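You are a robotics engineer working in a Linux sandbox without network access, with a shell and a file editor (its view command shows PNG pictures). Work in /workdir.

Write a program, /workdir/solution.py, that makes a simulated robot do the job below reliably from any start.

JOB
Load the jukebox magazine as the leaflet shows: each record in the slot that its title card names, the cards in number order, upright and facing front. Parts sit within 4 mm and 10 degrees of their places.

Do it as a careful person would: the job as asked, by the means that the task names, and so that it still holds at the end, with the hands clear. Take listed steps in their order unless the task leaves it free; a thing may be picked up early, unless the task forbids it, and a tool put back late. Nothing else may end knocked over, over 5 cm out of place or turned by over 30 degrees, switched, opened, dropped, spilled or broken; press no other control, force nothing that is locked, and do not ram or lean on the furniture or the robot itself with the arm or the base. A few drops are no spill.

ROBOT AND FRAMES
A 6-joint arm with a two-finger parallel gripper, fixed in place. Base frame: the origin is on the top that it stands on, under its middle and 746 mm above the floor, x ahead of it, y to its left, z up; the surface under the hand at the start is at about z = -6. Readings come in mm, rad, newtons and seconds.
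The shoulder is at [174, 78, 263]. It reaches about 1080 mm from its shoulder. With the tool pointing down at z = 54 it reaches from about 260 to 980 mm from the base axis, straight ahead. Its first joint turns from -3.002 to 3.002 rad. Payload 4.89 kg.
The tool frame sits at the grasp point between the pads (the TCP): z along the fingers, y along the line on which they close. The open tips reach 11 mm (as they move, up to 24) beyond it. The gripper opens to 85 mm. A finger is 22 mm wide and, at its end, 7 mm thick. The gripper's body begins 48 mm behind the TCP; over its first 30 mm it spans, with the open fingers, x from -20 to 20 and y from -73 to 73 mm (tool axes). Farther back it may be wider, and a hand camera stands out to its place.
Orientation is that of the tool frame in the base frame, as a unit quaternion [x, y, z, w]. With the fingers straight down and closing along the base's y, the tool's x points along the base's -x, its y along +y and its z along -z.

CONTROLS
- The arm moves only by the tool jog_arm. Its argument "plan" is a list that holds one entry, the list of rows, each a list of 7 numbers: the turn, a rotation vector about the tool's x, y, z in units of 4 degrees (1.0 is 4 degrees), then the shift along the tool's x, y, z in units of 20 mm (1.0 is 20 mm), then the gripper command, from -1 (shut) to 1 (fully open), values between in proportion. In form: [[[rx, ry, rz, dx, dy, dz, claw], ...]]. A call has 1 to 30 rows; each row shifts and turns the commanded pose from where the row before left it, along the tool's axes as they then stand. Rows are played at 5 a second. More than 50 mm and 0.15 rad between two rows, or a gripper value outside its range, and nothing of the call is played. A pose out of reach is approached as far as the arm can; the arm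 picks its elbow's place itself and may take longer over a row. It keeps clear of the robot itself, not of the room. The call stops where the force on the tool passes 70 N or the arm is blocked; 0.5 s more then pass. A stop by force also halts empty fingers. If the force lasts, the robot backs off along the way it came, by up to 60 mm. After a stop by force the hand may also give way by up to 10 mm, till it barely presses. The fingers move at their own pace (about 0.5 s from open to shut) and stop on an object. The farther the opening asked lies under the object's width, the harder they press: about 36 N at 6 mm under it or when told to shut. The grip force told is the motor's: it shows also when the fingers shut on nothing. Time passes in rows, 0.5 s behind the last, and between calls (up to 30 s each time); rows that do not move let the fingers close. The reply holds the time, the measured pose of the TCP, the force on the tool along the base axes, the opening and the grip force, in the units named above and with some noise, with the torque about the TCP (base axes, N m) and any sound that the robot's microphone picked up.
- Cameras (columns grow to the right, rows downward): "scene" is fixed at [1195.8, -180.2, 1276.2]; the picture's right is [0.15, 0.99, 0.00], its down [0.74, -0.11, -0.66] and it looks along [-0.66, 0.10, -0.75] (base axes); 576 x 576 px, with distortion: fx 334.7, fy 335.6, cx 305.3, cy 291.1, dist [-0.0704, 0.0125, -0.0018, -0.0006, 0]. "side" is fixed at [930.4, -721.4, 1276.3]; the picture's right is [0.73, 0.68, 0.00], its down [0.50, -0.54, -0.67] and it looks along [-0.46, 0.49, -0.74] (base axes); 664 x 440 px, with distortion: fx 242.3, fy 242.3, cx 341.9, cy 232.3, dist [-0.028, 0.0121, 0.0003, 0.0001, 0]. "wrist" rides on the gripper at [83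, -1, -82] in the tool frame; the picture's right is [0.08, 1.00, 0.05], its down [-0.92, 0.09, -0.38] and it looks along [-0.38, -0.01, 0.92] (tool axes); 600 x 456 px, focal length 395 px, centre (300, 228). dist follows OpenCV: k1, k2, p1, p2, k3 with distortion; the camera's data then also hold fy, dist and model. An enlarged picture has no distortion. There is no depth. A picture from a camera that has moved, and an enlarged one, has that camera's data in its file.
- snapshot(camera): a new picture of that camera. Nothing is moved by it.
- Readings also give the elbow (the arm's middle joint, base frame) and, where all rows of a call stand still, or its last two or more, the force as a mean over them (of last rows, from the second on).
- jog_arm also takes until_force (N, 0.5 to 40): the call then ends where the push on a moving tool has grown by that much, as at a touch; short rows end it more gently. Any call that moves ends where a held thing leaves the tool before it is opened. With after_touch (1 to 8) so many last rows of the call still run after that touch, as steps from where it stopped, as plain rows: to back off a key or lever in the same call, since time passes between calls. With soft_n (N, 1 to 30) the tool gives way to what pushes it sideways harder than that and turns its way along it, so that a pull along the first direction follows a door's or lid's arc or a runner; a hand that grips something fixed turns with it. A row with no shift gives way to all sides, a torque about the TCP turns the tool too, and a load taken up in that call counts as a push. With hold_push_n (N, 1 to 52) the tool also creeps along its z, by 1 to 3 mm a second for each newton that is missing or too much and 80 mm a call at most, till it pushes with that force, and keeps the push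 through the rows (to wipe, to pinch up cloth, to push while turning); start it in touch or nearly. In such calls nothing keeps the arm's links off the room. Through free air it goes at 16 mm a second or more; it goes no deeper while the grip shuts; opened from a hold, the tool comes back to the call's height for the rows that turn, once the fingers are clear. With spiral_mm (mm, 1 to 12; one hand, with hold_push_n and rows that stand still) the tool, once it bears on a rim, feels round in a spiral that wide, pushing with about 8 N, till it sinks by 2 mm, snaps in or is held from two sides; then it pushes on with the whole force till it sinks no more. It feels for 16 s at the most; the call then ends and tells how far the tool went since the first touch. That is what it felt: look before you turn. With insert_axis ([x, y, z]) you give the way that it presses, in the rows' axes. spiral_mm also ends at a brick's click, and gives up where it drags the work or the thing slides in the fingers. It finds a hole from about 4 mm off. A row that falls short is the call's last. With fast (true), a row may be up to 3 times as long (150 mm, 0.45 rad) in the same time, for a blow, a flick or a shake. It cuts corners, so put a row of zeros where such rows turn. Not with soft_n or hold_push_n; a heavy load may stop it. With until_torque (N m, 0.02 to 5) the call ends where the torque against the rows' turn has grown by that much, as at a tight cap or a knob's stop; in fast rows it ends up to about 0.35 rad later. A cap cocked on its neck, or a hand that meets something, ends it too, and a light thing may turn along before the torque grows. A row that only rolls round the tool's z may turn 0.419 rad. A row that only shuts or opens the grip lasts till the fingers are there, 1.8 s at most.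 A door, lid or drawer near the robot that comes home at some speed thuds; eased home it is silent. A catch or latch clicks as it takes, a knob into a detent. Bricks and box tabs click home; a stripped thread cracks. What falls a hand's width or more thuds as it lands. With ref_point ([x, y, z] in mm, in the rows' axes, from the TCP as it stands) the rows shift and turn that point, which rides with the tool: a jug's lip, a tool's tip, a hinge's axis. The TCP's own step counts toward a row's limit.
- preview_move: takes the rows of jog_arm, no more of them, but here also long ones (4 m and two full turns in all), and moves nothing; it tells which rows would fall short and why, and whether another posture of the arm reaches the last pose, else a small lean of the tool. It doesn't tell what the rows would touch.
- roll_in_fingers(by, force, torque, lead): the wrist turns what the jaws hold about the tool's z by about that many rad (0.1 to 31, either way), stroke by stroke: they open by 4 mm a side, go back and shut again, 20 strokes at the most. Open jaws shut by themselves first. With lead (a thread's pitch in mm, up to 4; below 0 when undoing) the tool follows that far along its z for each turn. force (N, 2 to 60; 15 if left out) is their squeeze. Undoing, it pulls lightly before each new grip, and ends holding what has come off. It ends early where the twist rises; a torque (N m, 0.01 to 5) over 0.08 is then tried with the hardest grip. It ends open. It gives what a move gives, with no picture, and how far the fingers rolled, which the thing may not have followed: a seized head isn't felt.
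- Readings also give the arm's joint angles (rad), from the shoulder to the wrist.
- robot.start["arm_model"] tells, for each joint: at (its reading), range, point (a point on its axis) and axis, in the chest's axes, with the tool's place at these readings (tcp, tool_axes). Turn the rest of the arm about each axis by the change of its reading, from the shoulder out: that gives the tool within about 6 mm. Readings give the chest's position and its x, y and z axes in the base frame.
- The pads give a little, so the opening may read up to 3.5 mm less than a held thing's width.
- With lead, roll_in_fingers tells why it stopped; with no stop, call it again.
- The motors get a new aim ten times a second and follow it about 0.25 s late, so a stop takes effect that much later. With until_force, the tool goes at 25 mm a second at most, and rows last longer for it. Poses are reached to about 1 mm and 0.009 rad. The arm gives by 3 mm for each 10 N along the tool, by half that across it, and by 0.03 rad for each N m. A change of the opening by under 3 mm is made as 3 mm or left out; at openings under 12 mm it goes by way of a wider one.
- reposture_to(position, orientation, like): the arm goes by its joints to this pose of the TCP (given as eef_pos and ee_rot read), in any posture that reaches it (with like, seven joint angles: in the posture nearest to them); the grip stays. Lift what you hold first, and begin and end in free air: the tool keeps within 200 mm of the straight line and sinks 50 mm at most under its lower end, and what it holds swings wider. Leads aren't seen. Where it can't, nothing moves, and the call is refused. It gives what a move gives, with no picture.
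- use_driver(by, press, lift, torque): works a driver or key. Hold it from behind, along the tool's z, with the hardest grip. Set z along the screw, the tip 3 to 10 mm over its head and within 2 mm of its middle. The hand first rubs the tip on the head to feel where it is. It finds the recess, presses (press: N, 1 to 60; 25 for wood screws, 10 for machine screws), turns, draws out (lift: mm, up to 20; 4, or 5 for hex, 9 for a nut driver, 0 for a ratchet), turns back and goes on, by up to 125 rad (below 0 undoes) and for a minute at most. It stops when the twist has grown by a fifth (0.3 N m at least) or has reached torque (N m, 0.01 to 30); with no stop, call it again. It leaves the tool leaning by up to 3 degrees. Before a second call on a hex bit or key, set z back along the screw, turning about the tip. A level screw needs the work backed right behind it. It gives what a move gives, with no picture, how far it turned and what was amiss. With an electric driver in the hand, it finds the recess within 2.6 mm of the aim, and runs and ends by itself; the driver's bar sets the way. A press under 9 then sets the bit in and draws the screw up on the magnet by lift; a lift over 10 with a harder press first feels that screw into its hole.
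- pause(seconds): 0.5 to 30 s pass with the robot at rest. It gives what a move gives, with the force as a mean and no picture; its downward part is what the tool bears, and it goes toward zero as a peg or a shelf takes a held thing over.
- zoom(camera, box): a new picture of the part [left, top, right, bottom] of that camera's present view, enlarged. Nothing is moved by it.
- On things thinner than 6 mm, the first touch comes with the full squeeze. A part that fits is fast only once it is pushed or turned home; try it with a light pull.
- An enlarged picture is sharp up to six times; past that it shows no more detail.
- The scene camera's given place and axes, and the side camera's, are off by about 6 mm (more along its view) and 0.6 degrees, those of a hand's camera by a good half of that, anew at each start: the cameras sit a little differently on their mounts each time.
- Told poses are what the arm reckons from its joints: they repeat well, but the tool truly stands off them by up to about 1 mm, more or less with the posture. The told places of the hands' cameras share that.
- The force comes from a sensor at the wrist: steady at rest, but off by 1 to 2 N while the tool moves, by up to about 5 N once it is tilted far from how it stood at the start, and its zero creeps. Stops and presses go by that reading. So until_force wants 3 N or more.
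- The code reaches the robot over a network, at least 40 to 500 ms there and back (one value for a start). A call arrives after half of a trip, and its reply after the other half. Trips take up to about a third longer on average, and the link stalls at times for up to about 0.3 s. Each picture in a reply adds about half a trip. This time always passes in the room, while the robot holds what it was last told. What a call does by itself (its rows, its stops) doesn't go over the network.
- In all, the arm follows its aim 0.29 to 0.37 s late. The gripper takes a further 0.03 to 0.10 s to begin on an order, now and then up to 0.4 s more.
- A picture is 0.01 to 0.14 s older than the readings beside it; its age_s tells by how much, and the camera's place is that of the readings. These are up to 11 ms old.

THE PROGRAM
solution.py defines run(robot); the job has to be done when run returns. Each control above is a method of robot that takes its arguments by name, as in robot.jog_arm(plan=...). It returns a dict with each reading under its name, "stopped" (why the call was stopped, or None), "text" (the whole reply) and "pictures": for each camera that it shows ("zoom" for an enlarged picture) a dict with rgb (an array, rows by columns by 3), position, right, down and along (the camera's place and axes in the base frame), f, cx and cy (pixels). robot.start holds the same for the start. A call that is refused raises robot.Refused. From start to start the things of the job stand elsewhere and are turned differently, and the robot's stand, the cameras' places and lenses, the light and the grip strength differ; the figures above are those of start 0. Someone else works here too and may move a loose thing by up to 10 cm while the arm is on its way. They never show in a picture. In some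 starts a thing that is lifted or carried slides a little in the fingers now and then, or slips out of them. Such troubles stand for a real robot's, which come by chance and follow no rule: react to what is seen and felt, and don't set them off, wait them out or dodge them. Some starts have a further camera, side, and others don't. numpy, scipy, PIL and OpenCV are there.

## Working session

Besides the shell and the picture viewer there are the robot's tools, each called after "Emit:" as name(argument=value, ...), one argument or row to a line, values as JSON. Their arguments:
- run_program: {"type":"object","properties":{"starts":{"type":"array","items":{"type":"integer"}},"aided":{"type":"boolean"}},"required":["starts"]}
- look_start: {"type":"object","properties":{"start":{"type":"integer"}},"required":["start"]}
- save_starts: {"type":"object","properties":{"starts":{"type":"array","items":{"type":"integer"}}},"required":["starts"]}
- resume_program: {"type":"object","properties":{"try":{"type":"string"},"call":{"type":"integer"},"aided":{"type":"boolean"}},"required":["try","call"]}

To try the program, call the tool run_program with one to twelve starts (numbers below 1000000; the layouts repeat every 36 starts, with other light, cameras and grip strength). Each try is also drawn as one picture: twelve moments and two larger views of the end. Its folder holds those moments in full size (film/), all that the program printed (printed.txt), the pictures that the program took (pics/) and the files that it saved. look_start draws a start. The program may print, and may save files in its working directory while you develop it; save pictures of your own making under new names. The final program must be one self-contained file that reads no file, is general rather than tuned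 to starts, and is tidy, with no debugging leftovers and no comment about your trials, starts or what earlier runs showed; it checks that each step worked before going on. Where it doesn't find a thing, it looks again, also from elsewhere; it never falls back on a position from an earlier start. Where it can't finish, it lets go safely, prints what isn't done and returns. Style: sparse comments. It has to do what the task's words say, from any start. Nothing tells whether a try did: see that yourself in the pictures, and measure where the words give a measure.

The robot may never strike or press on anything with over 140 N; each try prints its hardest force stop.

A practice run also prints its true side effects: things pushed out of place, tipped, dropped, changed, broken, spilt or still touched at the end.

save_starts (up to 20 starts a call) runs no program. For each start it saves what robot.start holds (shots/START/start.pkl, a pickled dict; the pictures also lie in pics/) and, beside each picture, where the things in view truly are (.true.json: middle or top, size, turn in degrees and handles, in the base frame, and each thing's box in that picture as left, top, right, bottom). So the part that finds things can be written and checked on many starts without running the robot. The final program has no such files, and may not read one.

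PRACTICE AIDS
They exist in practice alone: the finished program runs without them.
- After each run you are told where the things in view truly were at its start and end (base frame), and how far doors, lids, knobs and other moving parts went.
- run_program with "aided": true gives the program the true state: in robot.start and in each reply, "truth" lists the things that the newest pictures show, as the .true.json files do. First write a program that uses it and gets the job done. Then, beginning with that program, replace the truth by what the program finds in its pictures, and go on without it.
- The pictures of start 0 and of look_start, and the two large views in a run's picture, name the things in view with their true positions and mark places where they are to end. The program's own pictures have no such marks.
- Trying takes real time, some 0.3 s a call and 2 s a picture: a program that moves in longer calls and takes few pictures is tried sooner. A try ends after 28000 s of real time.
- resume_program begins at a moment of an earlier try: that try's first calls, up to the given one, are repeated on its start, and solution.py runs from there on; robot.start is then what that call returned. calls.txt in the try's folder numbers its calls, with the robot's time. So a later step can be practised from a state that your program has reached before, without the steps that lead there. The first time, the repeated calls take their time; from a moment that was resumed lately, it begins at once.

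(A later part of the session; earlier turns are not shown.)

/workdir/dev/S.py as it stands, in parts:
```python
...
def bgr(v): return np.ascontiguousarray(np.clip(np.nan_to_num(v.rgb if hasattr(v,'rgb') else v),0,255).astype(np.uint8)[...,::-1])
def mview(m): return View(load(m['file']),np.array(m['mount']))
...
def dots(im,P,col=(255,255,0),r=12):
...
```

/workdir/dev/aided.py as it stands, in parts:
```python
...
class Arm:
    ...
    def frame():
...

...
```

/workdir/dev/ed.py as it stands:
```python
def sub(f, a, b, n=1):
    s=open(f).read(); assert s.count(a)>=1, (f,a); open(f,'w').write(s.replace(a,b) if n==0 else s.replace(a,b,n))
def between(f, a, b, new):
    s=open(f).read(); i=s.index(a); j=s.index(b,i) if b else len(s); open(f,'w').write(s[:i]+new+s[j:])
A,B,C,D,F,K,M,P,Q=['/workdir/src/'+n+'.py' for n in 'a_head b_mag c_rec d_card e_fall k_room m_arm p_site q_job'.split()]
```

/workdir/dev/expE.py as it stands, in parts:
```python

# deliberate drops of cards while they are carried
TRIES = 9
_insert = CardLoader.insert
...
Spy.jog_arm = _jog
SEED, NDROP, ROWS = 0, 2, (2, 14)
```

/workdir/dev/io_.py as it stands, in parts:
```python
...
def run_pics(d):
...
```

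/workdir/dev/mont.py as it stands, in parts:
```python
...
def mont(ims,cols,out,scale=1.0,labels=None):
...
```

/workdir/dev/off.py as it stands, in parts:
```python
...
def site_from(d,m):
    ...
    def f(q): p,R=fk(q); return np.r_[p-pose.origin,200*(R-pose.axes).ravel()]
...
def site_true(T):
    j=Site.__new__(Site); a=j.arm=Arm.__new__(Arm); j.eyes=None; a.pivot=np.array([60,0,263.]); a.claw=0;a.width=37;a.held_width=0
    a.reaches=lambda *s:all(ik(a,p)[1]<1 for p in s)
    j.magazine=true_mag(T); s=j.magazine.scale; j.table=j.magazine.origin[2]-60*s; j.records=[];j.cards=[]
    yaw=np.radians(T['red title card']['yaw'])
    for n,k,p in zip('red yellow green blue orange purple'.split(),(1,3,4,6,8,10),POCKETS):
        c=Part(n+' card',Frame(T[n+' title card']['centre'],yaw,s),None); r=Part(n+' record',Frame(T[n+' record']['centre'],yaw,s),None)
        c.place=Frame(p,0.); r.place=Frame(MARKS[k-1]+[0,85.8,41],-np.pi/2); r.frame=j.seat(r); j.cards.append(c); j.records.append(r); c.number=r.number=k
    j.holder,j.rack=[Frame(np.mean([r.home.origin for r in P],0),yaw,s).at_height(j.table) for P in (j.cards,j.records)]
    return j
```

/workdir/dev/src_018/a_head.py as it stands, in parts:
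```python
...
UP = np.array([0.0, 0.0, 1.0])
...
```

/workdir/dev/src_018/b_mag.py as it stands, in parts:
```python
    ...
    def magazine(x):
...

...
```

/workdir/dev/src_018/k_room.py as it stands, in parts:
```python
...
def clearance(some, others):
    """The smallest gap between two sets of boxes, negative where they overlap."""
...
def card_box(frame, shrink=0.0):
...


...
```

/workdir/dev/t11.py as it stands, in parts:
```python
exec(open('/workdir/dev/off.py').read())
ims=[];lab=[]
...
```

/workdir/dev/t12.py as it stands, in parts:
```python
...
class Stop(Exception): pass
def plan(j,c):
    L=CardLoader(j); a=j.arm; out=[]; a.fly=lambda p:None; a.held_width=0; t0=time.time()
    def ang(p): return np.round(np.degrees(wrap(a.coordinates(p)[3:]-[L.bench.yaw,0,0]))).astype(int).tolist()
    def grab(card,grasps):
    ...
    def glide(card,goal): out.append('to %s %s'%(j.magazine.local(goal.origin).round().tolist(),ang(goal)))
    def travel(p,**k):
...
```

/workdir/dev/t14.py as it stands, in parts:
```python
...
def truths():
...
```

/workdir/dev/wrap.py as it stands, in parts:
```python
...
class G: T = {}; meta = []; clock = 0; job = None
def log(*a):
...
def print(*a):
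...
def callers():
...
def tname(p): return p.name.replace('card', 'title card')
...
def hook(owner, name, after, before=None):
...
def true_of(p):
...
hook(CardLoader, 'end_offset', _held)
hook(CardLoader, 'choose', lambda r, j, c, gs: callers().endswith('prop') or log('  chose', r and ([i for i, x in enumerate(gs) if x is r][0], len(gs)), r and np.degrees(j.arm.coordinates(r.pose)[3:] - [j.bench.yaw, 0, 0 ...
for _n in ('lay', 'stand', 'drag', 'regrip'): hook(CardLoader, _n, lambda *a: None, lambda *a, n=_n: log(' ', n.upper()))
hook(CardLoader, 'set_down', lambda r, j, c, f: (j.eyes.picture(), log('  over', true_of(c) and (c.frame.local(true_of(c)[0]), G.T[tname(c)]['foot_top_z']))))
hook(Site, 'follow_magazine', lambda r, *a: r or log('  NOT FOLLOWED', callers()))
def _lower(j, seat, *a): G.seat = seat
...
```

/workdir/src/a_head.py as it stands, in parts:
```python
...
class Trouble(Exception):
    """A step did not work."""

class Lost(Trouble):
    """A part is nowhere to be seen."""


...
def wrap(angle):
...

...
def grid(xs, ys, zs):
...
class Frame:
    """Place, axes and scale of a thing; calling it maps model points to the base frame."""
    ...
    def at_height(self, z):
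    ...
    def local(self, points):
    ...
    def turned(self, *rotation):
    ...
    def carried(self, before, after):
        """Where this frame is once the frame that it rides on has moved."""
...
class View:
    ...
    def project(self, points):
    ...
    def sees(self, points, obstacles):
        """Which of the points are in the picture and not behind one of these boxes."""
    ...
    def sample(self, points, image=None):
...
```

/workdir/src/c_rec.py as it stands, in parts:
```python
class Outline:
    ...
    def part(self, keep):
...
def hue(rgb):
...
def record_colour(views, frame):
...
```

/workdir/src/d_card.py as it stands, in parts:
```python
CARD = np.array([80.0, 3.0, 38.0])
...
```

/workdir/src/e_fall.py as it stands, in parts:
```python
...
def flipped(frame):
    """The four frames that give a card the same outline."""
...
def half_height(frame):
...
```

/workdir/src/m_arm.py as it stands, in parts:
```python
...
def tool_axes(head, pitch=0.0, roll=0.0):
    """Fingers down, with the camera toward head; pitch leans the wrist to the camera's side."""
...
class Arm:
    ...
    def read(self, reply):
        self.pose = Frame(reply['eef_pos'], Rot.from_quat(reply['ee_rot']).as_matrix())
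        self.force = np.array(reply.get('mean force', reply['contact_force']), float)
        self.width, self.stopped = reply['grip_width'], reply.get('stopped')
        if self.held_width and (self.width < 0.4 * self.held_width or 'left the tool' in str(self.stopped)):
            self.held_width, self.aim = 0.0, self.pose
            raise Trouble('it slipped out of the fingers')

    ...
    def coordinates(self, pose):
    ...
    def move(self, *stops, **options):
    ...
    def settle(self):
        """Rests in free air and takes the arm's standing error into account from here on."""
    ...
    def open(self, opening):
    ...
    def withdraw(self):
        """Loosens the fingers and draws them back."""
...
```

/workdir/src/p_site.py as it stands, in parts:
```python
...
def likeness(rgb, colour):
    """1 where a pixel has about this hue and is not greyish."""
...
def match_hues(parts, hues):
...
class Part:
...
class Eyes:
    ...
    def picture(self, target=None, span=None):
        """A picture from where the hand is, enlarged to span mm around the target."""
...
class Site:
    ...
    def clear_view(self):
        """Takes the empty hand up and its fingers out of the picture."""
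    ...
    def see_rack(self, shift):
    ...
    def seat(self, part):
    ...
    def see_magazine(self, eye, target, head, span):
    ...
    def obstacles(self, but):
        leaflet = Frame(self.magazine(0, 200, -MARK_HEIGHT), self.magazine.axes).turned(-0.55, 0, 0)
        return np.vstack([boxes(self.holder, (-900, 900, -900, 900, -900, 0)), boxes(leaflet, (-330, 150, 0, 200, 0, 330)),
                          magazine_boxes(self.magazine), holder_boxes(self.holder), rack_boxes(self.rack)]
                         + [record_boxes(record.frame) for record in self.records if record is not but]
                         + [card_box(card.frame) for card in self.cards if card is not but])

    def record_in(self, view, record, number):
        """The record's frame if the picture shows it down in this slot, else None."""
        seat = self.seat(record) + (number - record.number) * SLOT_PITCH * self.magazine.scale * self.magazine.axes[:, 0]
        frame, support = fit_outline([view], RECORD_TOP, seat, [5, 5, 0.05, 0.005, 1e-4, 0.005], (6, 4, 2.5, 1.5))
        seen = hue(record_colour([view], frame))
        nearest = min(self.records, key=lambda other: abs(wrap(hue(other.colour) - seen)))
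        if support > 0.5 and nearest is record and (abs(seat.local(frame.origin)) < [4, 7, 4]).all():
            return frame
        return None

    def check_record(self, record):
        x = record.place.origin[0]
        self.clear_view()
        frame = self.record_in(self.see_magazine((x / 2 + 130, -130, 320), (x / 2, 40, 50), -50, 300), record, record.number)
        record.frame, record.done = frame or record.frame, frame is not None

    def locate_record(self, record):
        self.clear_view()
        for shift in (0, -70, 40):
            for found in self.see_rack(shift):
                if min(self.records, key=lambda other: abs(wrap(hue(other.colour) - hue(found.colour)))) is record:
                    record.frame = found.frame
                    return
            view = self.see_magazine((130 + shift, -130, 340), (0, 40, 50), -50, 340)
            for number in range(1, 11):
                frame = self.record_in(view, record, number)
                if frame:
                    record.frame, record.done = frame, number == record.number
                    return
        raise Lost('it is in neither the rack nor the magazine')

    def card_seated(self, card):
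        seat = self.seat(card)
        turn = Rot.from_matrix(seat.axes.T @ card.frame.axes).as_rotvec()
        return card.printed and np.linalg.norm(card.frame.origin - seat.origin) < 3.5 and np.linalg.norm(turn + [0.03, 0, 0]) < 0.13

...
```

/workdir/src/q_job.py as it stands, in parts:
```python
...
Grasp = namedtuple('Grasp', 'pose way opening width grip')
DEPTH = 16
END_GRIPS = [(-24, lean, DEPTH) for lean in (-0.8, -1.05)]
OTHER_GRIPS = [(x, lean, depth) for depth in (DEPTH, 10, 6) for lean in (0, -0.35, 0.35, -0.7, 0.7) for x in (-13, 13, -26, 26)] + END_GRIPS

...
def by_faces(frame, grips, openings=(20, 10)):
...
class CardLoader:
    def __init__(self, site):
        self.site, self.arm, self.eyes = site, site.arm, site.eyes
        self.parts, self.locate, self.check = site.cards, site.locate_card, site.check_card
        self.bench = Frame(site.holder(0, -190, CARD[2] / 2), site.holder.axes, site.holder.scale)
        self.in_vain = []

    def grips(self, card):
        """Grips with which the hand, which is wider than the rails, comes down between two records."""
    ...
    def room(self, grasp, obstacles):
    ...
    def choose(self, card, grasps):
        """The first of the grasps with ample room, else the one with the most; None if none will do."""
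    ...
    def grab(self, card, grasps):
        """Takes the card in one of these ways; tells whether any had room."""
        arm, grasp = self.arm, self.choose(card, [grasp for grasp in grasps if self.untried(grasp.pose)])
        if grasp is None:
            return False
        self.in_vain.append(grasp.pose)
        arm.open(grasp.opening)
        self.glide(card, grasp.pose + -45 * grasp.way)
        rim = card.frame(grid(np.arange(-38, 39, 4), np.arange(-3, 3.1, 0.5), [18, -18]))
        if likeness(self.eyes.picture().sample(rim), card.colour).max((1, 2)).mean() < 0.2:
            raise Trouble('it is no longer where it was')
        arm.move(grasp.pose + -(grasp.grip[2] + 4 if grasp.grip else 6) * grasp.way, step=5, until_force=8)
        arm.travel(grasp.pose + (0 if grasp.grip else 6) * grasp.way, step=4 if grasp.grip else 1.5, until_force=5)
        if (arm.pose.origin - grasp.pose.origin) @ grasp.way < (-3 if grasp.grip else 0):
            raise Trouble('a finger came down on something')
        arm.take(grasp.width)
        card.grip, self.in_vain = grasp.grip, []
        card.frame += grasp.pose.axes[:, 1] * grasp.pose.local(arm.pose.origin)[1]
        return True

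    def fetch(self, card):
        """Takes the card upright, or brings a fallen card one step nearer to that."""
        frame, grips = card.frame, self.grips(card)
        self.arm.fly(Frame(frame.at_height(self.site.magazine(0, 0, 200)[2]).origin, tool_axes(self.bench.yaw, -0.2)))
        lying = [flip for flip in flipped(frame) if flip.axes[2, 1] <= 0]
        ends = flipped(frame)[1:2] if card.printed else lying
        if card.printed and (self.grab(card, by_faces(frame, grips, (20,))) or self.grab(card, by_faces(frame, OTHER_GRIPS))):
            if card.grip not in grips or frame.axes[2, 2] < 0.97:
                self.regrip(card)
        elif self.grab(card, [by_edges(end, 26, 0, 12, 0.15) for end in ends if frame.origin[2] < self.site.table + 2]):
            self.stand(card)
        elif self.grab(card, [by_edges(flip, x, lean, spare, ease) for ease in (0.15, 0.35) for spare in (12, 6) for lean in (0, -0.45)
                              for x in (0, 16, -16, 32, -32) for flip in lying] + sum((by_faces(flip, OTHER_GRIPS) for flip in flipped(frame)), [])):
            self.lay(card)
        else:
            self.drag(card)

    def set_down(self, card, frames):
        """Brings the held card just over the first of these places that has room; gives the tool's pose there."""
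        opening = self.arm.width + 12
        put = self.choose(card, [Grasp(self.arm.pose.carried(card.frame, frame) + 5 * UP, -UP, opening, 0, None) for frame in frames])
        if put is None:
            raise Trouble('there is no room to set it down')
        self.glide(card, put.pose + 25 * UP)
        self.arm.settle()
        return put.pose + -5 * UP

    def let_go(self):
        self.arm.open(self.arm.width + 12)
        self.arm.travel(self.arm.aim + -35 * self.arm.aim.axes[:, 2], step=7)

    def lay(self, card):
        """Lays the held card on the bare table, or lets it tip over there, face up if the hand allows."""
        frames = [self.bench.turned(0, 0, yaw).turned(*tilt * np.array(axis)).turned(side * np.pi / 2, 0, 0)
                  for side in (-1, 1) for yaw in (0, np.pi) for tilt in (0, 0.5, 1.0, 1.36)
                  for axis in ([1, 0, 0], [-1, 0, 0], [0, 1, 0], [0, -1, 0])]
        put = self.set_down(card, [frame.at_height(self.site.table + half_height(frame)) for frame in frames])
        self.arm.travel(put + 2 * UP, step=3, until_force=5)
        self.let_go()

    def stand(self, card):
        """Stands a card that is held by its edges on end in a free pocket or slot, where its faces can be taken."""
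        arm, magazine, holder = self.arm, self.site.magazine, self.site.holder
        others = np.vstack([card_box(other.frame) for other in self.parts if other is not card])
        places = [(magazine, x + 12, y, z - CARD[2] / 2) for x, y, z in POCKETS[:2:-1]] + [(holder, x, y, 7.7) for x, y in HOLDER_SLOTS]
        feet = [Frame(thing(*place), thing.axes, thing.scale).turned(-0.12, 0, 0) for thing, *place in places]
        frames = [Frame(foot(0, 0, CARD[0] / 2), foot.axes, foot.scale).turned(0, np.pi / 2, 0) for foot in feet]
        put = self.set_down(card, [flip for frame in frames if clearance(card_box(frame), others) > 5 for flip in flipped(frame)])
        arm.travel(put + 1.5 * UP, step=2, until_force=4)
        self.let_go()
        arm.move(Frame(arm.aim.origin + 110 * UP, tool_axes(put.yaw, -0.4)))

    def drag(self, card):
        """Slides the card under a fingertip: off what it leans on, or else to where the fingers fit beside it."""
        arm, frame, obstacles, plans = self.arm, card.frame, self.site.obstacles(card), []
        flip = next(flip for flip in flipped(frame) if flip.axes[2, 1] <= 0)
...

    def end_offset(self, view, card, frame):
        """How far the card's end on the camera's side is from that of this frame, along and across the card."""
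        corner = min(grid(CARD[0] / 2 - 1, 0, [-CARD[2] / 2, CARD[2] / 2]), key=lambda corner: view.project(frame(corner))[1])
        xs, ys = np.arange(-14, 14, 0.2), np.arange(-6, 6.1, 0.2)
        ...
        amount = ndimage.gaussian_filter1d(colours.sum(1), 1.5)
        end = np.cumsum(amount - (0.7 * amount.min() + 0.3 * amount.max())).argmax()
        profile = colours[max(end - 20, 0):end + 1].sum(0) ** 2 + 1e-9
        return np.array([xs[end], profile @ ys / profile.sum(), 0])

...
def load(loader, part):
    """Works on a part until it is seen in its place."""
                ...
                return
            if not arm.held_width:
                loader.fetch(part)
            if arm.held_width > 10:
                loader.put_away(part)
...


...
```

```bash
cd /workdir && export OMP_NUM_THREADS=1 OPENBLAS_NUM_THREADS=1; cat dev/t11.py; cat > /tmp/p.py <<'E'
exec(open('/workdir/dev/off.py').read())
A={}
for d in sorted(glob.glob('runs/01[678]*')):
    for m in run_pics(d):
        if m['tag'].endswith('fetch/grab'):
            j=site_from(d,m); c=next(c for c in j.cards if c.name==m['part']); v=mview(m); t=m['truth'][c.name.replace('card','title card')]
            e=np.linalg.norm(c.frame.origin-t['centre'])
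            rim = c.frame(grid(np.arange(-38, 39, 4), np.arange(-3, 3.1, 0.5), [18, -18]))
            L=likeness(v.sample(rim), c.colour).max((1, 2)); vis=v.sees(c.frame(grid(np.arange(-38, 39, 4),0,0))+3*UP,np.vstack([j.obstacles(c)]))
            A.setdefault((abs(c.frame.axes[2,1])>0.7,e>8),[]).append('%.1f/%.1f'%(L.mean(),L[vis].sum()/max(vis.sum(),5))+('(%d)'%e if e>8 else ''))
for k,v in A.items(): print('flat,moved',k,len(v),' '.join(sorted(v,reverse=bool(k[1]))[:14]))
E
python3 /tmp/p.py; grep -h " held " runs/018_start3/log.txt | sed -E 's/ +/ /g' | head -14
```

```text
exec(open('/workdir/dev/off.py').read())
ims=[];lab=[]
for d in sys.argv[1:]:
    for m in run_pics(d):
        if 'held' in m and m['tag'].endswith('insert'):
            v=mview(m); f=Frame(m['held'][0],np.array(m['held'][1]),m['mag'][4]); c=Part('',f,np.array(m['parts'][m['part']][0]))
            o=CardLoader.end_offset(None,v,c,f); t=f.local(np.array(m['truth'][m['part'].replace('card','title card')]['centre']))
            corner=min(grid(40,0,[-19,19]),key=lambda k:v.project(f(k))[1]); p=v.project(f(corner)).astype(int)
            k=5; x0,y0=p[0]-30,max(p[1]-25,0)
            im=cv2.resize(bgr(v)[y0:y0+90,x0:x0+60],None,fx=k,fy=k,interpolation=cv2.INTER_CUBIC)
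            for z,col in ((19,(255,255,0)),(-19,(255,0,255))): dots(im,(v.project(f(grid([40,35,30],[-1.5,1.5],z)))-[x0,y0]+.5)*k,col,24)
            ims.append(im); lab.append('%s %.1f %.1f / %.1f %.1f'%(d.split('start')[1],*o[:2],*t[:2]))
mont(ims[:12],6,'dev/m1.png',1,lab[:12])
flat,moved (np.False_, np.False_) 78 0.9/0.9 1.0/1.0 1.0/1.0 1.0/1.0 1.0/1.0 1.0/1.0 1.0/1.0 1.0/1.0 1.0/1.0 1.0/1.0 1.0/1.0 1.0/1.0 1.0/1.0 1.0/1.0
flat,moved (np.True_, np.False_) 170 0.8/0.8 0.8/1.0 1.0/0.0 1.0/0.0 1.0/0.0 1.0/0.0 1.0/0.0 1.0/0.0 1.0/0.0 1.0/0.0 1.0/0.0 1.0/0.0 1.0/0.0 1.0/0.0
flat,moved (np.True_, np.True_) 10 1.0/1.0(403) 1.0/1.0(385) 1.0/1.0(208) 1.0/1.0(205) 1.0/1.0(130) 0.3/0.3(57) 0.1/0.1(75) 0.1/0.0(32) 0.0/0.0(89) 0.0/0.0(24)
flat,moved (np.False_, np.True_) 5 1.0/1.0(339) 1.0/1.0(338) 1.0/1.0(314) 1.0/1.0(257) 1.0/1.0(147)
 619.9 held [ 0.6 -0.5] true [1.4 0.4 1. ] 0
 657.9 held [-0.6 -1.2] true [ 0. -0.3 0.7] 0
 704.3 held [-2.8 -2.1] true [-1.5 0.7 0.5] 6
 714.4 held [-0.2 -0.5] true [ 1.4 0.3 -0. ] 0
 757.2 held [-1.4 -1. ] true [ 1.2 0.9 -0.5] 2
 762.6 STOP load/insert/insert/move/travel/_jog stopped in row 13: the held thing left the tool; the commanded pose is now the measured one
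 996.8 held [ 2.2 -1.4] true [ 4.1 0.2 -0.5] 0
1008.8 held [-0. -0.5] true [ 1.7 -0.1 0.4] 0
1053.9 held [-1.4 -0.9] true [ 0.4 -0.1 -0.5] 2
1063.9 held [-0. -0.8] true [0.9 0.4 0.4] 0
1108.6 held [-1.8 -2.1] true [-0.4 -1.1 -0.5] 0
1118.5 held [ 0.4 -1.1] true [ 1. -0.1 -0.6] 1
1149.8 STOP load/insert/insert/regrip/glide/travel/_jog stopped in row 11: the held thing left the tool; the commanded pose is now the measured one
1174.3 held [-0.4 -0.8] true [ 0.5 -1. 0.6] 0
```

```bash
cd /workdir && export OMP_NUM_THREADS=1 OPENBLAS_NUM_THREADS=1; cat > dev/t16.py <<'E'
# worst held-card readings
exec(open('/workdir/dev/off.py').read())
R=[]
for d in sys.argv[1:]:
    for m in run_pics(d):
        if 'held' in m:
            v=mview(m); f=Frame(m['held'][0],np.array(m['held'][1]),m['mag'][4]); c=Part('',f,np.array(m['parts'][m['part']][0])); T=m['truth'][m['part'].replace('card','title card')]
            o=CardLoader.end_offset(None,v,c,f); t=f.local(np.array(T['centre']))
            corner=min(grid(40,0,[-19,19]),key=lambda k:v.project(f(k))[1]); p=v.project(f(corner)).astype(int)
            k=2; x0,y0=max(p[0]-45,0),max(p[1]-45,0)
            im=cv2.resize(bgr(v)[y0:y0+170,x0:x0+90],None,fx=k,fy=k,interpolation=cv2.INTER_CUBIC)
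            for z,col in ((19,(255,255,0)),(-19,(255,0,255))): dots(im,(v.project(f(grid([40,30],[-1.5,1.5],z)))-[x0,y0]+.5)*k,col,20)
            R.append((abs(o[0]-t[0]),im,'%s %.1f/%.1f t%d'%(m['tag'][-3:],o[0],t[0],T['tilt']),d+m['part']))
print(len(R),np.percentile([r[0] for r in R],[50,75,90,95])); R.sort(key=lambda r:-r[0]); S=[]
for r in R:
    if sum(r[3]==s[3] for s in S)<2: S.append(r)
mont([r[1] for r in S[:6]],6,'dev/m1.png',1,[r[2] for r in S[:6]])
E
python3 dev/t16.py runs/018_start* runs/017_start*
```

```text
82 [0.93 1.78 3.93 5.49]
```

View /workdir/dev/m1.png

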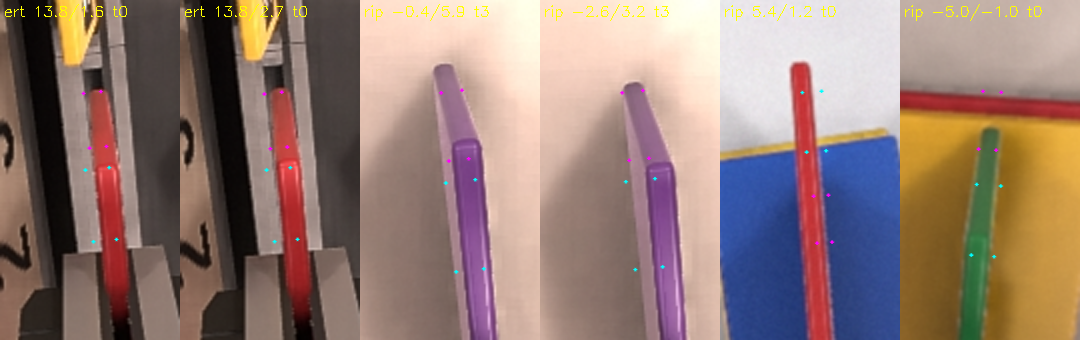

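```bash
cd /workdir && python3 - <<'E'
exec(open('/workdir/dev/ed.py').read())
sub(Q,"        end = np.cumsum(amount - (0.7 * amount.min() + 0.3 * amount.max())).argmax()\n",
"        end = np.cumprod(amount > amount.min() + 0.15 * max(np.ptp(amount), 10 * np.ptp(own))).sum()\n")
sub(Q,"corner = min(grid(CARD[0] / 2 - 1,","corner = min(grid(CARD[0] / 2 - 0.5,")
sub('/workdir/dev/t16.py',"R.append((abs(o[0]-t[0]),","E.append(o[:2]-t[:2]); R.append((abs(o[0]-t[0]),")
sub('/workdir/dev/t16.py',"R=[]","R=[];E=[]")
sub('/workdir/dev/t16.py',"print(len(R),","print(len(R),np.median(E,0),")
E
export OMP_NUM_THREADS=1 OPENBLAS_NUM_THREADS=1; python3 dev/t16.py runs/01[678]_start*
```

```text
84 [-0.46 -0.15] [0.81 1.28 1.76 2.97]
```

View /workdir/dev/m1.png

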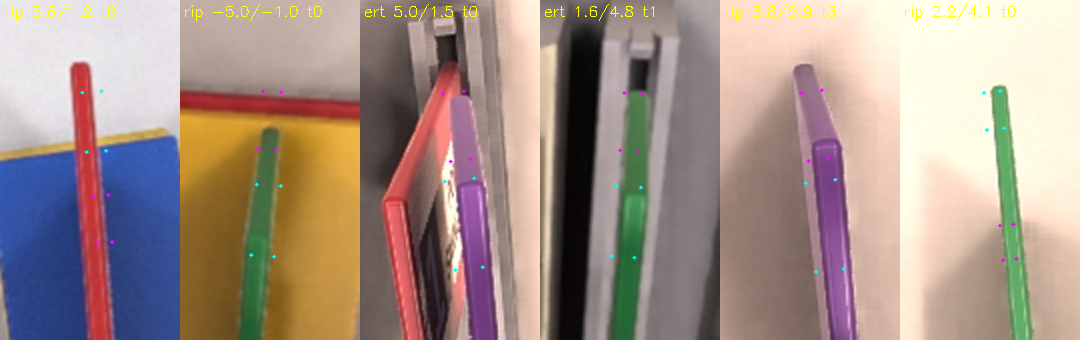

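```bash
cd /workdir && python3 - <<'E'
exec(open('/workdir/dev/ed.py').read())
sub(Q,"CARD[0] / 2 - 0.5,","CARD[0] / 2 - 1,")
sub(A,'''class Lost(Trouble):
    """A part is nowhere to be seen."""
''','''class Slip(Trouble):
    """The held part has left the fingers."""


class Lost(Trouble):
    """A part cannot be found or reached."""
''')
sub(M,"raise Trouble('it slipped","raise Slip('it slipped")
sub(Q,"""            if not arm.held_width:
                part.frame = Frame(arm.pose.origin, part.frame.axes, part.frame.scale).at_height(part.home.origin[2])
                arm.withdraw()""","""            if isinstance(trouble, Slip):
                part.frame += (arm.pose.origin - part.frame.origin) * [1, 1, 0]
            if not arm.held_width:
                arm.withdraw()""")
sub(Q,".max((1, 2)).mean() < 0.2:",".max((1, 2)).mean() < 0.55:")
sub(Q,"""END_GRIPS = [(-24, lean, DEPTH) for lean in (-0.8, -1.05)]
""","")
sub(Q," for x in (-13, 13, -26, 26)] + END_GRIPS"," for x in (-13, 13, -26, 26)]")
sub(Q,"for lean in (0, -0.35, 0.35, -0.7, 0.7) for x","for lean in (0, -0.35, 0.35, -0.7, 0.7, -1.05, 1.05)\n               for x")
sub(Q,"""        self.bench = Frame(site.holder(0, -190, CARD[2] / 2), site.holder.axes, site.holder.scale)
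        self.in_vain = []
""","""        self.bench, self.in_vain = None, []

    def free_bench(self, obstacles):
        \"\"\"The frame of a card that stands on a bare part of the table.\"\"\"
        holder = self.site.holder
        frames = [Frame(holder(x, y, CARD[2] / 2), holder.axes, holder.scale) for x, y in [(0, -190), (-40, -260), (-160, -240)]]
        return max(frames, key=lambda frame: min(30, round(clearance(card_box(frame), obstacles[1:]))))
""")
sub(Q,"""        frame, grips = card.frame, self.grips(card)
""","""        frame, grips, obstacles = card.frame, self.grips(card), self.site.obstacles(card)
        if clearance(card_box(self.site.seat(card) + 12 * UP, 1), obstacles) < 0:
            raise Lost('something is in its pocket')
        self.bench = self.free_bench(obstacles)
""")
between(Q,"    def set_down","    def lay",'''    def set_down(self, card, frames):
        """Lets the held card go at the first of these places that has room."""
        arm = self.arm
        put = self.choose(card, [Grasp(arm.pose.carried(card.frame, frame) + 5 * UP, -UP, arm.width + 12, 0, None) for frame in frames])
        if put is None:
            raise Trouble('there is no room to set it down')
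        self.glide(card, put.pose + 25 * UP)
        arm.settle()
        start = arm.pose
        arm.travel(put.pose + -3.5 * UP, step=2, until_force=4)
        card.frame = card.frame.carried(start, arm.pose)
        arm.open(put.opening)
        arm.travel(arm.aim + -35 * arm.aim.axes[:, 2], step=7)
        arm.move(Frame(arm.aim.origin + 110 * UP, tool_axes(put.pose.yaw, arm.coordinates(put.pose)[4] / 3.5)))

''')
sub(Q,"""        put = self.set_down(card, [frame.at_height(self.site.table + half_height(frame)) for frame in frames])
        self.arm.travel(put + 2 * UP, step=3, until_force=5)
        self.let_go()
""","""        self.set_down(card, [frame.at_height(self.site.table + half_height(frame)) for frame in frames])
""")
between(Q,"        put = self.set_down(card, [flip for frame in frames","    def drag","""        self.set_down(card, [flip for frame in frames if clearance(card_box(frame), others) > 5 for flip in flipped(frame)])

""")
sub(Q,"arm, magazine, holder = self.arm, self.site.magazine, self.site.holder","magazine, holder = self.site.magazine, self.site.holder")
between(P,"        seen = hue(record_colour([view], frame))","    def check_record","""        alike = abs(wrap(hue(record_colour([view], frame)) - hue(record.colour))) < 0.6
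        return frame if alike and support > 0.45 and (abs(seat.local(frame.origin)) < [5, 8, 4]).all() else None

""")
between(P,"    def locate_record","    def card_seated",'''    def locate_record(self, record):
        self.clear_view()
        waiting = [other for other in self.records if not other.done]
        for shift in (0, -70, 40):
            found = self.see_rack(shift)
            if len(found) >= len(waiting):
                for other, i in zip(waiting, match_hues(waiting, [hue(seen.colour) for seen in found])):
                    other.frame = found[i].frame
                return
            view = self.see_magazine((130 + shift, -130, 340), (0, 40, 50), -50, 340)
            for number in set(range(1, 11)) - {other.number for other in self.records if other.done}:
                frame = self.record_in(view, record, number)
                if frame:
                    record.frame, record.done = frame, number == record.number
                    return
        raise Lost('it is in neither the rack nor the magazine')

''')
sub('/workdir/dev/wrap.py',"callers().endswith('prop') or ","")
sub('/workdir/dev/wrap.py',"hook(CardLoader, 'set_down', lambda r, j, c, f: (j.eyes.picture(), log('  over', true_of(c) and (c.frame.local(true_of(c)[0]), G.T[tname(c)]['foot_top_z']))))\n","")
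sub('/workdir/dev/t12.py',"[L.bench.yaw,0,0]","[j.holder.yaw,0,0]")
E
export OMP_NUM_THREADS=1 OPENBLAS_NUM_THREADS=1; cat > dev/t17.py <<'E'
# offline, all layouts: home grasps, and grasps of a card on end in the last pocket
exec(open('/workdir/dev/t12.py').read().split("if __name")[0])
from collections import Counter
TT=pickle.load(open('/workdir/dev/truths.pkl','rb')); N=Counter()
for k,T in list(TT.items())[::int(sys.argv[1])]:
    j=site_true(T); L=CardLoader(j)
    N['home %d'%min(min(3,L.room(by_faces(c.frame,L.grips(c),(20,))[0],j.obstacles(c))) for c in j.cards)]+=1
    N['free %d'%min(clearance(card_box(j.seat(c)+12*UP,1),j.obstacles(c)) for c in j.cards)]+=1
    if len(sys.argv)>2:
      c=j.cards[3]
      for o in j.cards[:3]: o.frame=j.seat(o)
      for lean in (-0.2,0.2):
        f=Frame(j.magazine(100,-66,-50.5),j.magazine.axes,j.magazine.scale).turned(lean,0,0); f=Frame(f(0,0,40),f.axes,f.scale).turned(0,np.pi/2,0)
        for i,fl in enumerate(flipped(f)):
            c.frame=fl; j.arm.aim=j.arm.pose=Frame(f.origin+200*UP,tool_axes(j.magazine.yaw)); s=plan(j,c); N['end %d %.1f %s %s'%(i,lean,re.findall(r'\] (\[.*?\])',s)[:1],'regrip' if 'regrip' in s else 'lay' if ' to ' in s else s)]+=1
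for k in sorted(N): print(k,N[k])
E
python3 dev/t17.py 1; time python3 dev/t17.py 7 e
```

```text
Traceback (most recent call last):
  File "/workdir/dev/t17.py", line 6, in <module>
    j=site_true(T); L=CardLoader(j)
  File "<string>", line 30, in site_true
  File "<string>", line 7, in true_mag
KeyError: 'record magazine'
Traceback (most recent call last):
  File "/workdir/dev/t17.py", line 6, in <module>
    j=site_true(T); L=CardLoader(j)
  File "<string>", line 30, in site_true
  File "<string>", line 7, in true_mag
KeyError: 'record magazine'

real	0m19.687s
user	0m15.598s
sys	0m4.018s
```

```bash
cd /workdir && export OMP_NUM_THREADS=1 OPENBLAS_NUM_THREADS=1; sed -i "s/^for k,T in list(TT.items())/TT={k:T for k,T in TT.items() if sum('leaflet' not in n for n in T)==13}; print(list(TT))\nfor k,T in list(TT.items())/" dev/t17.py; python3 dev/t17.py 1 & time python3 dev/t17.py 5 e; wait
```

```text
[0, 1, 2, 3, 4, 6, 7, 10, 11, 12, 13, 14, 15, 16, 17, 18, 20, 24, 26, 27, 28, 29, 30, 34]
free 0 8
free 1 13
free 2 3
home -22 1
home 3 23
[0, 1, 2, 3, 4, 6, 7, 10, 11, 12, 13, 14, 15, 16, 17, 18, 20, 24, 26, 27, 28, 29, 30, 34]
end 0 -0.2 ['[-13.0, -0.7, 16.0]'] regrip 1
end 0 -0.2 ['[-26.0, -0.7, 16.0]'] regrip 2
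end 0 -0.2 ['[13.0, -0.7, 6.0]'] regrip 2
end 0 0.2 ['[-13.0, -0.7, 16.0]'] regrip 3
end 0 0.2 ['[-26.0, -0.4, 16.0]'] regrip 2
end 1 -0.2 ['[-180, -26, 0]'] lay 1
end 1 -0.2 ['[0, 0, 0]'] lay 4
end 1 0.2 ['[13.0, 0.4, 16.0]'] regrip 5
end 2 -0.2 ['[-180, 0, 0]'] lay 3
end 2 -0.2 ['[0, -26, 0]'] lay 1
end 2 -0.2 ['[180, 0, 0]'] lay 1
end 2 0.2 ['[-13.0, -0.7, 16.0]'] regrip 5
end 3 -0.2 ['[-13.0, 0.7, 6.0]'] regrip 2
end 3 -0.2 ['[13.0, 0.7, 16.0]'] regrip 3
end 3 0.2 ['[-13.0, -0.7, 16.0]'] lay 1
end 3 0.2 ['[-13.0, 0.4, 16.0]'] regrip 1
end 3 0.2 ['[-13.0, 0.7, 16.0]'] regrip 1
end 3 0.2 ['[26.0, 0.4, 16.0]'] regrip 2
free 0 1
free 1 3
free 2 1
home -22 1
home 3 4
real	0m32.049s
user	0m28.726s
sys	0m6.731s
```

```bash
cd /workdir && python3 - <<'E'
exec(open('/workdir/dev/ed.py').read())
sub(Q,"""        frame, grips, obstacles = card.frame, self.grips(card), self.site.obstacles(card)
        if clearance(card_box(self.site.seat(card) + 12 * UP, 1), obstacles) < 0:
            raise Lost('something is in its pocket')
        self.bench = self.free_bench(obstacles)
""","""        if not self.vacant(self.site.seat(card), card):
            raise Lost('another card is in its pocket')
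        frame, grips, self.bench = card.frame, self.grips(card), self.free_bench(card)
""")
sub(Q,"def free_bench(self, obstacles):","""def vacant(self, frame, card):
        return clearance(card_box(frame), np.vstack([card_box(other.frame) for other in self.parts if other is not card])) > 0

    def free_bench(self, card):""")
sub(Q,"        holder = self.site.holder\n","        holder, things = self.site.holder, self.site.obstacles(card)[1:]\n")
sub(Q,"obstacles[1:]))))","things))))")
sub(Q,"        others = np.vstack([card_box(other.frame) for other in self.parts if other is not card])\n","")
sub(Q,"if clearance(card_box(frame), others) > 5 for","if self.vacant(frame, card) for")
sub(Q,"lying = [flip for flip in flipped(frame) if flip.axes[2, 1] <= 0]","lying = [flip for flip in flipped(frame) if flip.axes[2, 1] < -0.4]")
sub(P,"(-330, 150, 0, 200, 0, 330)","(-330, 90, 0, 200, 0, 330)")
E
export OMP_NUM_THREADS=1 OPENBLAS_NUM_THREADS=1; python3 dev/t17.py 1 | grep home & time python3 dev/t17.py 5 e | grep "end"; wait
```

```text
home 0 1
home 3 23
end 0 -0.2 ['[-13.0, -0.7, 16.0]'] regrip 1
end 0 -0.2 ['[-26.0, -0.7, 16.0]'] regrip 2
end 0 -0.2 ['[13.0, -0.7, 6.0]'] regrip 2
end 0 0.2 ['[-13.0, -0.7, 16.0]'] regrip 3
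end 0 0.2 ['[-26.0, -0.4, 16.0]'] regrip 2
end 1 -0.2 ['[-13.0, -0.7, 16.0]'] lay 1
end 1 -0.2 ['[-26.0, -0.7, 16.0]'] lay 2
end 1 -0.2 ['[13.0, -0.7, 6.0]'] lay 2
end 1 0.2 ['[13.0, 0.4, 16.0]'] regrip 5
end 2 -0.2 ['[-13.0, 0.7, 6.0]'] lay 2
end 2 -0.2 ['[13.0, 0.7, 16.0]'] lay 3
end 2 0.2 ['[-13.0, -0.7, 16.0]'] regrip 5
end 3 -0.2 ['[-13.0, 0.7, 6.0]'] regrip 2
end 3 -0.2 ['[13.0, 0.7, 16.0]'] regrip 3
end 3 0.2 ['[-13.0, -0.7, 16.0]'] lay 1
end 3 0.2 ['[-13.0, 0.4, 16.0]'] regrip 1
end 3 0.2 ['[-13.0, 0.7, 16.0]'] regrip 1
end 3 0.2 ['[26.0, 0.4, 16.0]'] regrip 2
real	0m28.843s
user	0m26.167s
sys	0m6.061s
```

```bash
cd /workdir && sed -i 's/(-330, 90, 0, 200, 0, 330)/(-330, 70, 0, 200, 0, 330)/' src/p_site.py && python3 - <<'E'
exec(open('/workdir/dev/ed.py').read())
X='/workdir/dev/expE.py'
sub(X,'TRIES = 9','TRIES = 10')
sub(X,'SEED, NDROP, ROWS = 0, 2, (2, 14)','''SEED, NDROP, ROWS = 0, 3, (3, 14)
_load = load
def load(loader, part):
    _load(loader, part)
    if not part.done: raise Trouble('experiment ends')
''')
E
cat > dev/ls.sh <<'E'
#!/bin/bash
# one line per troubled part
for d in "$@"; do python3 - $d <<'P'
import sys,re
L=open('/workdir/runs/'+sys.argv[1].split('/')[-1]+'/log.txt').read().split('\n'); out=[];cur=None
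def nums(s): return ','.join('%.0f'%float(x) for x in s.split())
for l in L:
    w=l[7:].strip()
    if w.startswith('LOAD'): cur=[w[5:8]+w.split()[2][0].upper()+':']; out.append(cur); continue
    if cur is None:
        cur=['pre:']; out.append(cur)
    if w.startswith('LOCATED'):
        b=re.findall(r'\[([^]]*)\]',w); cur.append('@%s(%s|%s e%.0f)'%('P'*('printed' in w)+'D'*('done' in w),nums(b[0]),nums(b[1]),max(abs(float(x)) for x in b[2].split()) if len(b)>2 else -1))
    elif w.startswith('PRINT') and 'Not done' not in w: cur.append('"'+w.split(': ',1)[-1][:34].replace('it slipped out of the fingers','slip')+'"')
    elif w in('LAY','STAND','DRAG','REGRIP'): cur.append(w)
    elif w.startswith('DROPPED'): cur.append('(drop)')
    elif w.startswith('CHECK') and 'False' in w: cur.append('CHECK-'+w[6:9])
    elif w.startswith('lowered False'): cur.append('high')
    elif w.startswith(('CRASH','MOVED','hook')) or w.startswith('NOTE') and 'out of reach' not in w and 'thud' not in w or w.startswith('STOP') and 'left the tool' not in w: cur.append('!'+w[:90])
bad=[l[13:22] for l in L if 'FINAL' in l and 'False' in l]
F=[re.search(r'true \[(.*)\] tilt (\d+)',l) for l in L if 'FINAL' in l]; F=[(sum(float(x)**2 for x in m[1].split())**.5,min(int(m[2]),abs(int(m[2])-90))) for m in F if m]
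print('==',sys.argv[1].split('/')[-1],L[-2][:6].strip(),'s','NOT DONE %s'%bad if bad else 'ok','max %.1fmm %ddeg'%(max(f[0] for f in F),max(f[1] for f in F)) if F else '')
for c in out:
    if len(c)>1: print('  ',' '.join(c)[:700])
P
done
E
chmod +x dev/ls.sh; dev/ls.sh 018_start12; dev/build.sh dev/wrap.py dev/expE.py
```

```text
== 018_start12 959.2 s ok max 1.8mm 6deg
   bluC: (drop) "slip" @P(-16,-203,1|0,-10,0 e1) STAND @P(-155,-74,50|-10,2,-0 e1) REGRIP
   purC: (drop) "slip" @P(-242,-76,35|-8,-6,2 e2) LAY @P(-5,-191,1|-0,-10,-0 e1) STAND @P(-155,-73,49|-10,2,0 e1) REGRIP
1532 solution.py
```

Emit:
run_program(
  starts=[0,1,3,6],
  aided=true,
)

```text
start 0: the program ran to its end; ended at 1231 s after 702 calls; force stops 0; side effects: none; picture: runs/019_start0/film.png
truly, at the start (base frame, mm): red record middle [756.0, -406.0, 93.0], turned 129.0 degrees; red title card middle [449.0, -18.0, 20.0], turned 129.0 degrees; yellow record middle [865.0, -355.0, 93.0], turned 129.0 degrees; yellow title card middle [468.0, 128.0, 20.0], turned 129.0 degrees; green record middle [683.0, -440.0, 93.0], turned 129.0 degrees; green title card middle [490.0, 15.0, 20.0], turned 129.0 degrees; blue record middle [792.0, -389.0, 93.0], turned 129.0 degrees; blue title card middle [385.0, 60.0, 20.0], turned 129.0 degrees; orange record middle [718.0, -424.0, 93.0], turned 129.0 degrees; orange title card middle [427.0, 94.0, 20.0], turned 129.0 degrees; purple record middle [828.0, -372.0, 93.0], turned 129.0 degrees; purple title card middle [532.0, 49.0, 20.0], turned 129.0 degrees; magazine leaflet middle [460.0, -414.0, 121.0], turned 119.0 degrees; record magazine middle [603.0, -179.0, 25.0], turned 118.0 degrees
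truly, at the end (base frame, mm): red record middle [613.0, -293.0, 93.0], turned 28.0 degrees; red title card middle [701.0, -225.0, 46.0], turned 118.0 degrees; yellow record middle [591.0, -251.0, 93.0], turned 28.0 degrees; yellow title card middle [661.0, -149.0, 46.0], turned 118.0 degrees; green record middle [579.0, -230.0, 93.0], turned 28.0 degrees; green title card middle [619.0, -74.0, 46.0], turned 118.0 degrees; blue record middle [558.0, -189.0, 93.0], turned 28.0 degrees; blue title card middle [736.0, -207.0, 22.0], turned 118.0 degrees; orange record middle [536.0, -147.0, 93.0], turned 28.0 degrees; orange title card middle [694.0, -131.0, 22.0], turned 118.0 degrees; purple record middle [515.0, -107.0, 93.0], turned 28.0 degrees; purple title card middle [655.0, -55.0, 22.0], turned 118.0 degrees; record magazine middle [603.0, -179.0, 25.0], turned 118.0 degrees

start 1: the program ran to its end; ended at 1131 s after 701 calls; force stops 0; side effects: none; picture: runs/019_start1/film.png
truly, at the start (base frame, mm): red record middle [742.0, -210.0, 98.0], turned 141.0 degrees; red title card middle [362.0, 104.0, 24.0], turned 141.0 degrees; yellow record middle [841.0, -136.0, 98.0], turned 141.0 degrees; yellow title card middle [351.0, 255.0, 24.0], turned 141.0 degrees; green record middle [675.0, -261.0, 98.0], turned 141.0 degrees; green title card middle [397.0, 147.0, 24.0], turned 141.0 degrees; blue record middle [775.0, -186.0, 98.0], turned 141.0 degrees; blue title card middle [281.0, 170.0, 24.0], turned 141.0 degrees; orange record middle [708.0, -236.0, 98.0], turned 141.0 degrees; orange title card middle [316.0, 212.0, 24.0], turned 141.0 degrees; purple record middle [807.0, -161.0, 98.0], turned 141.0 degrees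; purple title card middle [431.0, 189.0, 24.0], turned 141.0 degrees; magazine leaflet middle [403.0, -312.0, 139.0], turned 136.0 degrees; record magazine middle [551.0, -17.0, 29.0], turned 139.0 degrees
truly, at the end (base frame, mm): red record middle [601.0, -120.0, 98.0], turned 50.0 degrees; red title card middle [662.0, -24.0, 50.0], turned 140.0 degrees; yellow record middle [567.0, -91.0, 98.0], turned 49.0 degrees; yellow title card middle [593.0, 32.0, 50.0], turned 140.0 degrees; green record middle [549.0, -76.0, 98.0], turned 49.0 degrees; green title card middle [527.0, 90.0, 50.0], turned 140.0 degrees; blue record middle [511.0, -43.0, 98.0], turned 49.0 degrees; blue title card middle [687.0, 7.0, 26.0], turned 139.0 degrees; orange record middle [476.0, -13.0, 98.0], turned 49.0 degrees; orange title card middle [620.0, 64.0, 26.0], turned 139.0 degrees; purple record middle [440.0, 18.0, 98.0], turned 49.0 degrees; purple title card middle [553.0, 120.0, 26.0], turned 140.0 degrees; record magazine middle [551.0, -17.0, 29.0], turned 139.0 degrees

start 3: the program ran to its end; ended at 1060 s after 518 calls; force stops 0; side effects: none; picture: runs/019_start3/film.png
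truly, at the start (base frame, mm): red record middle [278.0, -755.0, 103.0], turned 85.0 degrees; red title card middle [321.0, -268.0, 23.0], turned 85.0 degrees; yellow record middle [404.0, -798.0, 103.0], turned 85.0 degrees; yellow title card middle [448.0, -167.0, 23.0], turned 85.0 degrees; green record middle [194.0, -727.0, 103.0], turned 85.0 degrees; green title card middle [380.0, -273.0, 23.0], turned 85.0 degrees; blue record middle [320.0, -769.0, 103.0], turned 85.0 degrees; blue title card middle [330.0, -157.0, 23.0], turned 85.0 degrees; orange record middle [362.0, -784.0, 103.0], turned -95.0 degrees; orange title card middle [389.0, -162.0, 23.0], turned 85.0 degrees; purple record middle [236.0, -741.0, 103.0], turned -95.0 degrees; purple title card middle [439.0, -278.0, 23.0], turned 85.0 degrees; record magazine middle [327.0, -493.0, 28.0], turned 80.0 degrees
truly, at the end (base frame, mm): red record middle [258.0, -599.0, 103.0], turned -10.0 degrees; red title card middle [378.0, -599.0, 51.0], turned 80.0 degrees; yellow record middle [266.0, -550.0, 103.0], turned -10.0 degrees; yellow title card middle [452.0, -495.0, 13.0], turned -100.0 degrees; green record middle [272.0, -522.0, 103.0], turned -10.0 degrees; green title card middle [380.0, -273.0, 23.0], turned 85.0 degrees; blue record middle [281.0, -470.0, 103.0], turned -10.0 degrees; blue title card middle [330.0, -157.0, 23.0], turned 85.0 degrees; orange record middle [290.0, -422.0, 103.0], turned 170.0 degrees; orange title card middle [389.0, -162.0, 23.0], turned 85.0 degrees; purple record middle [300.0, -369.0, 103.0], turned 170.0 degrees; purple title card middle [439.0, -278.0, 23.0], turned 85.0 degrees; record magazine middle [327.0, -493.0, 28.0], turned 80.0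 degrees

start 6: the program ran to its end; ended at 1116 s after 642 calls; force stops 0; side effects: none; picture: runs/019_start6/film.png
truly, at the start (base frame, mm): red record middle [677.0, -314.0, 103.0], turned 130.0 degrees; red title card middle [366.0, 65.0, 25.0], turned 130.0 degrees; yellow record middle [794.0, -257.0, 103.0], turned 130.0 degrees; yellow title card middle [384.0, 223.0, 25.0], turned 130.0 degrees; green record middle [600.0, -351.0, 103.0], turned 130.0 degrees; green title card middle [410.0, 102.0, 25.0], turned 130.0 degrees; blue record middle [716.0, -294.0, 103.0], turned 130.0 degrees; blue title card middle [296.0, 149.0, 25.0], turned 130.0 degrees; orange record middle [638.0, -332.0, 103.0], turned 130.0 degrees; orange title card middle [340.0, 186.0, 25.0], turned 130.0 degrees; purple record middle [755.0, -275.0, 103.0], turned 130.0 degrees; purple title card middle [454.0, 139.0, 25.0], turned 130.0 degrees; record magazine middle [525.0, -89.0, 30.0], turned 130.0 degrees; magazine leaflet middle [340.0, -270.0, 124.0], turned 127.0 degrees
truly, at the end (base frame, mm): red record middle [561.0, -207.0, 103.0], turned 40.0 degrees; red title card middle [637.0, -117.0, 52.0], turned 130.0 degrees; yellow record middle [529.0, -169.0, 103.0], turned 40.0 degrees; yellow title card middle [579.0, -45.0, 52.0], turned 130.0 degrees; green record middle [512.0, -149.0, 103.0], turned 40.0 degrees; green title card middle [518.0, 25.0, 52.0], turned 130.0 degrees; blue record middle [481.0, -112.0, 103.0], turned 40.0 degrees; blue title card middle [669.0, -90.0, 27.0], turned 130.0 degrees; orange record middle [449.0, -73.0, 103.0], turned 40.0 degrees; orange title card middle [610.0, -19.0, 27.0],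 turned 130.0 degrees; purple record middle [415.0, -33.0, 103.0], turned 40.0 degrees; purple title card middle [552.0, 53.0, 27.0], turned 130.0 degrees; record magazine middle [525.0, -89.0, 30.0], turned 130.0 degrees
```

```bash
cd /workdir; dev/ls.sh runs/019_*
```

```text
== 019_start0 1230.8 s ok max 1.8mm 6deg
   redC: (drop) "slip" @(-160,-284,2|-0,10,0 e1) STAND @P(-202,-95,47|-10,-2,-0 e1) REGRIP
   yelC: (drop) "slip" @P(-18,-279,2|0,-10,-0 e1) STAND @P(-204,-94,49|-10,2,-0 e1) REGRIP
   greC: (drop) "slip" @(-65,-21,12|0,10,3 e0) DRAG @(-49,-23,12|0,10,-2 e0) DRAG @(-95,-21,12|-0,10,2 e0) LAY @(3,-190,2|0,10,0 e1) "it is no longer where it was" @(78,-243,2|-0,10,0 e1) STAND @P(-204,-94,50|-10,-2,0 e1) REGRIP
== 019_start1 1130.8 s ok max 3.4mm 5deg
   redC: (drop) "slip" @(-248,-138,2|-0,10,-0 e1) STAND @P(-178,-86,48|-10,-2,-0 e1) REGRIP
   yelC: (drop) "slip" @P(-53,-158,2|-0,-10,-0 e1) STAND @P(-177,-87,50|-10,2,-0 e0) REGRIP
   bluC: (drop) "slip" @(24,-178,2|-0,10,0 e1) STAND @P(-178,-86,50|10,-2,0 e1) REGRIP CHECK-blu @P(-366,-79,30|0,2,10 e0)
   purC: CHECK-pur @P(-189,-82,29|0,2,10 e1)
== 019_start3 1060.1 s NOT DONE ['yellow ca', 'green car', 'blue card', 'orange ca', 'purple ca'] max 426.5mm 66deg
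   redC: "slip" @P(-53,55,27|0,-0,10 e1)
   yelC: (drop) "slip" @(81,-240,1|0,10,0 e1) STAND @P(-172,-90,49|-10,-2,0 e1) REGRIP "slip" @P(-210,-96,13|0,-8,-6 e1) DRAG @P(-210,-97,13|-0,-8,-6 e1) DRAG @P(-189,-93,14|0,-7,-7 e1) DRAG @P(-188,-93,15|0,-7,-7 e1) DRAG @P(-211,-89,17|0,-6,-8 e1) DRAG @P(-238,-86,16|0,-6,-8 e1) DRAG @P(-238,-88,15|-0,-7,-7 e2) DRAG "experiment ends"
== 019_start6 1116.1 s ok max 2.1mm 6deg
   greC: (drop) "slip" @P(-278,-197,18|-0,-0,-10 e2) LAY @P(1,-198,1|-0,-10,-0 e1) STAND @P(-162,-80,46|-10,2,0 e4) REGRIP
   bluC: (drop) "slip" @(-178,-206,1|-0,10,0 e1) STAND @P(-162,-81,49|10,-2,0 e1) REGRIP
   purC: (drop) "slip" @P(-81,-171,1|0,-10,-0 e1) STAND @P(-162,-82,50|-10,2,-0 e0) REGRIP
```

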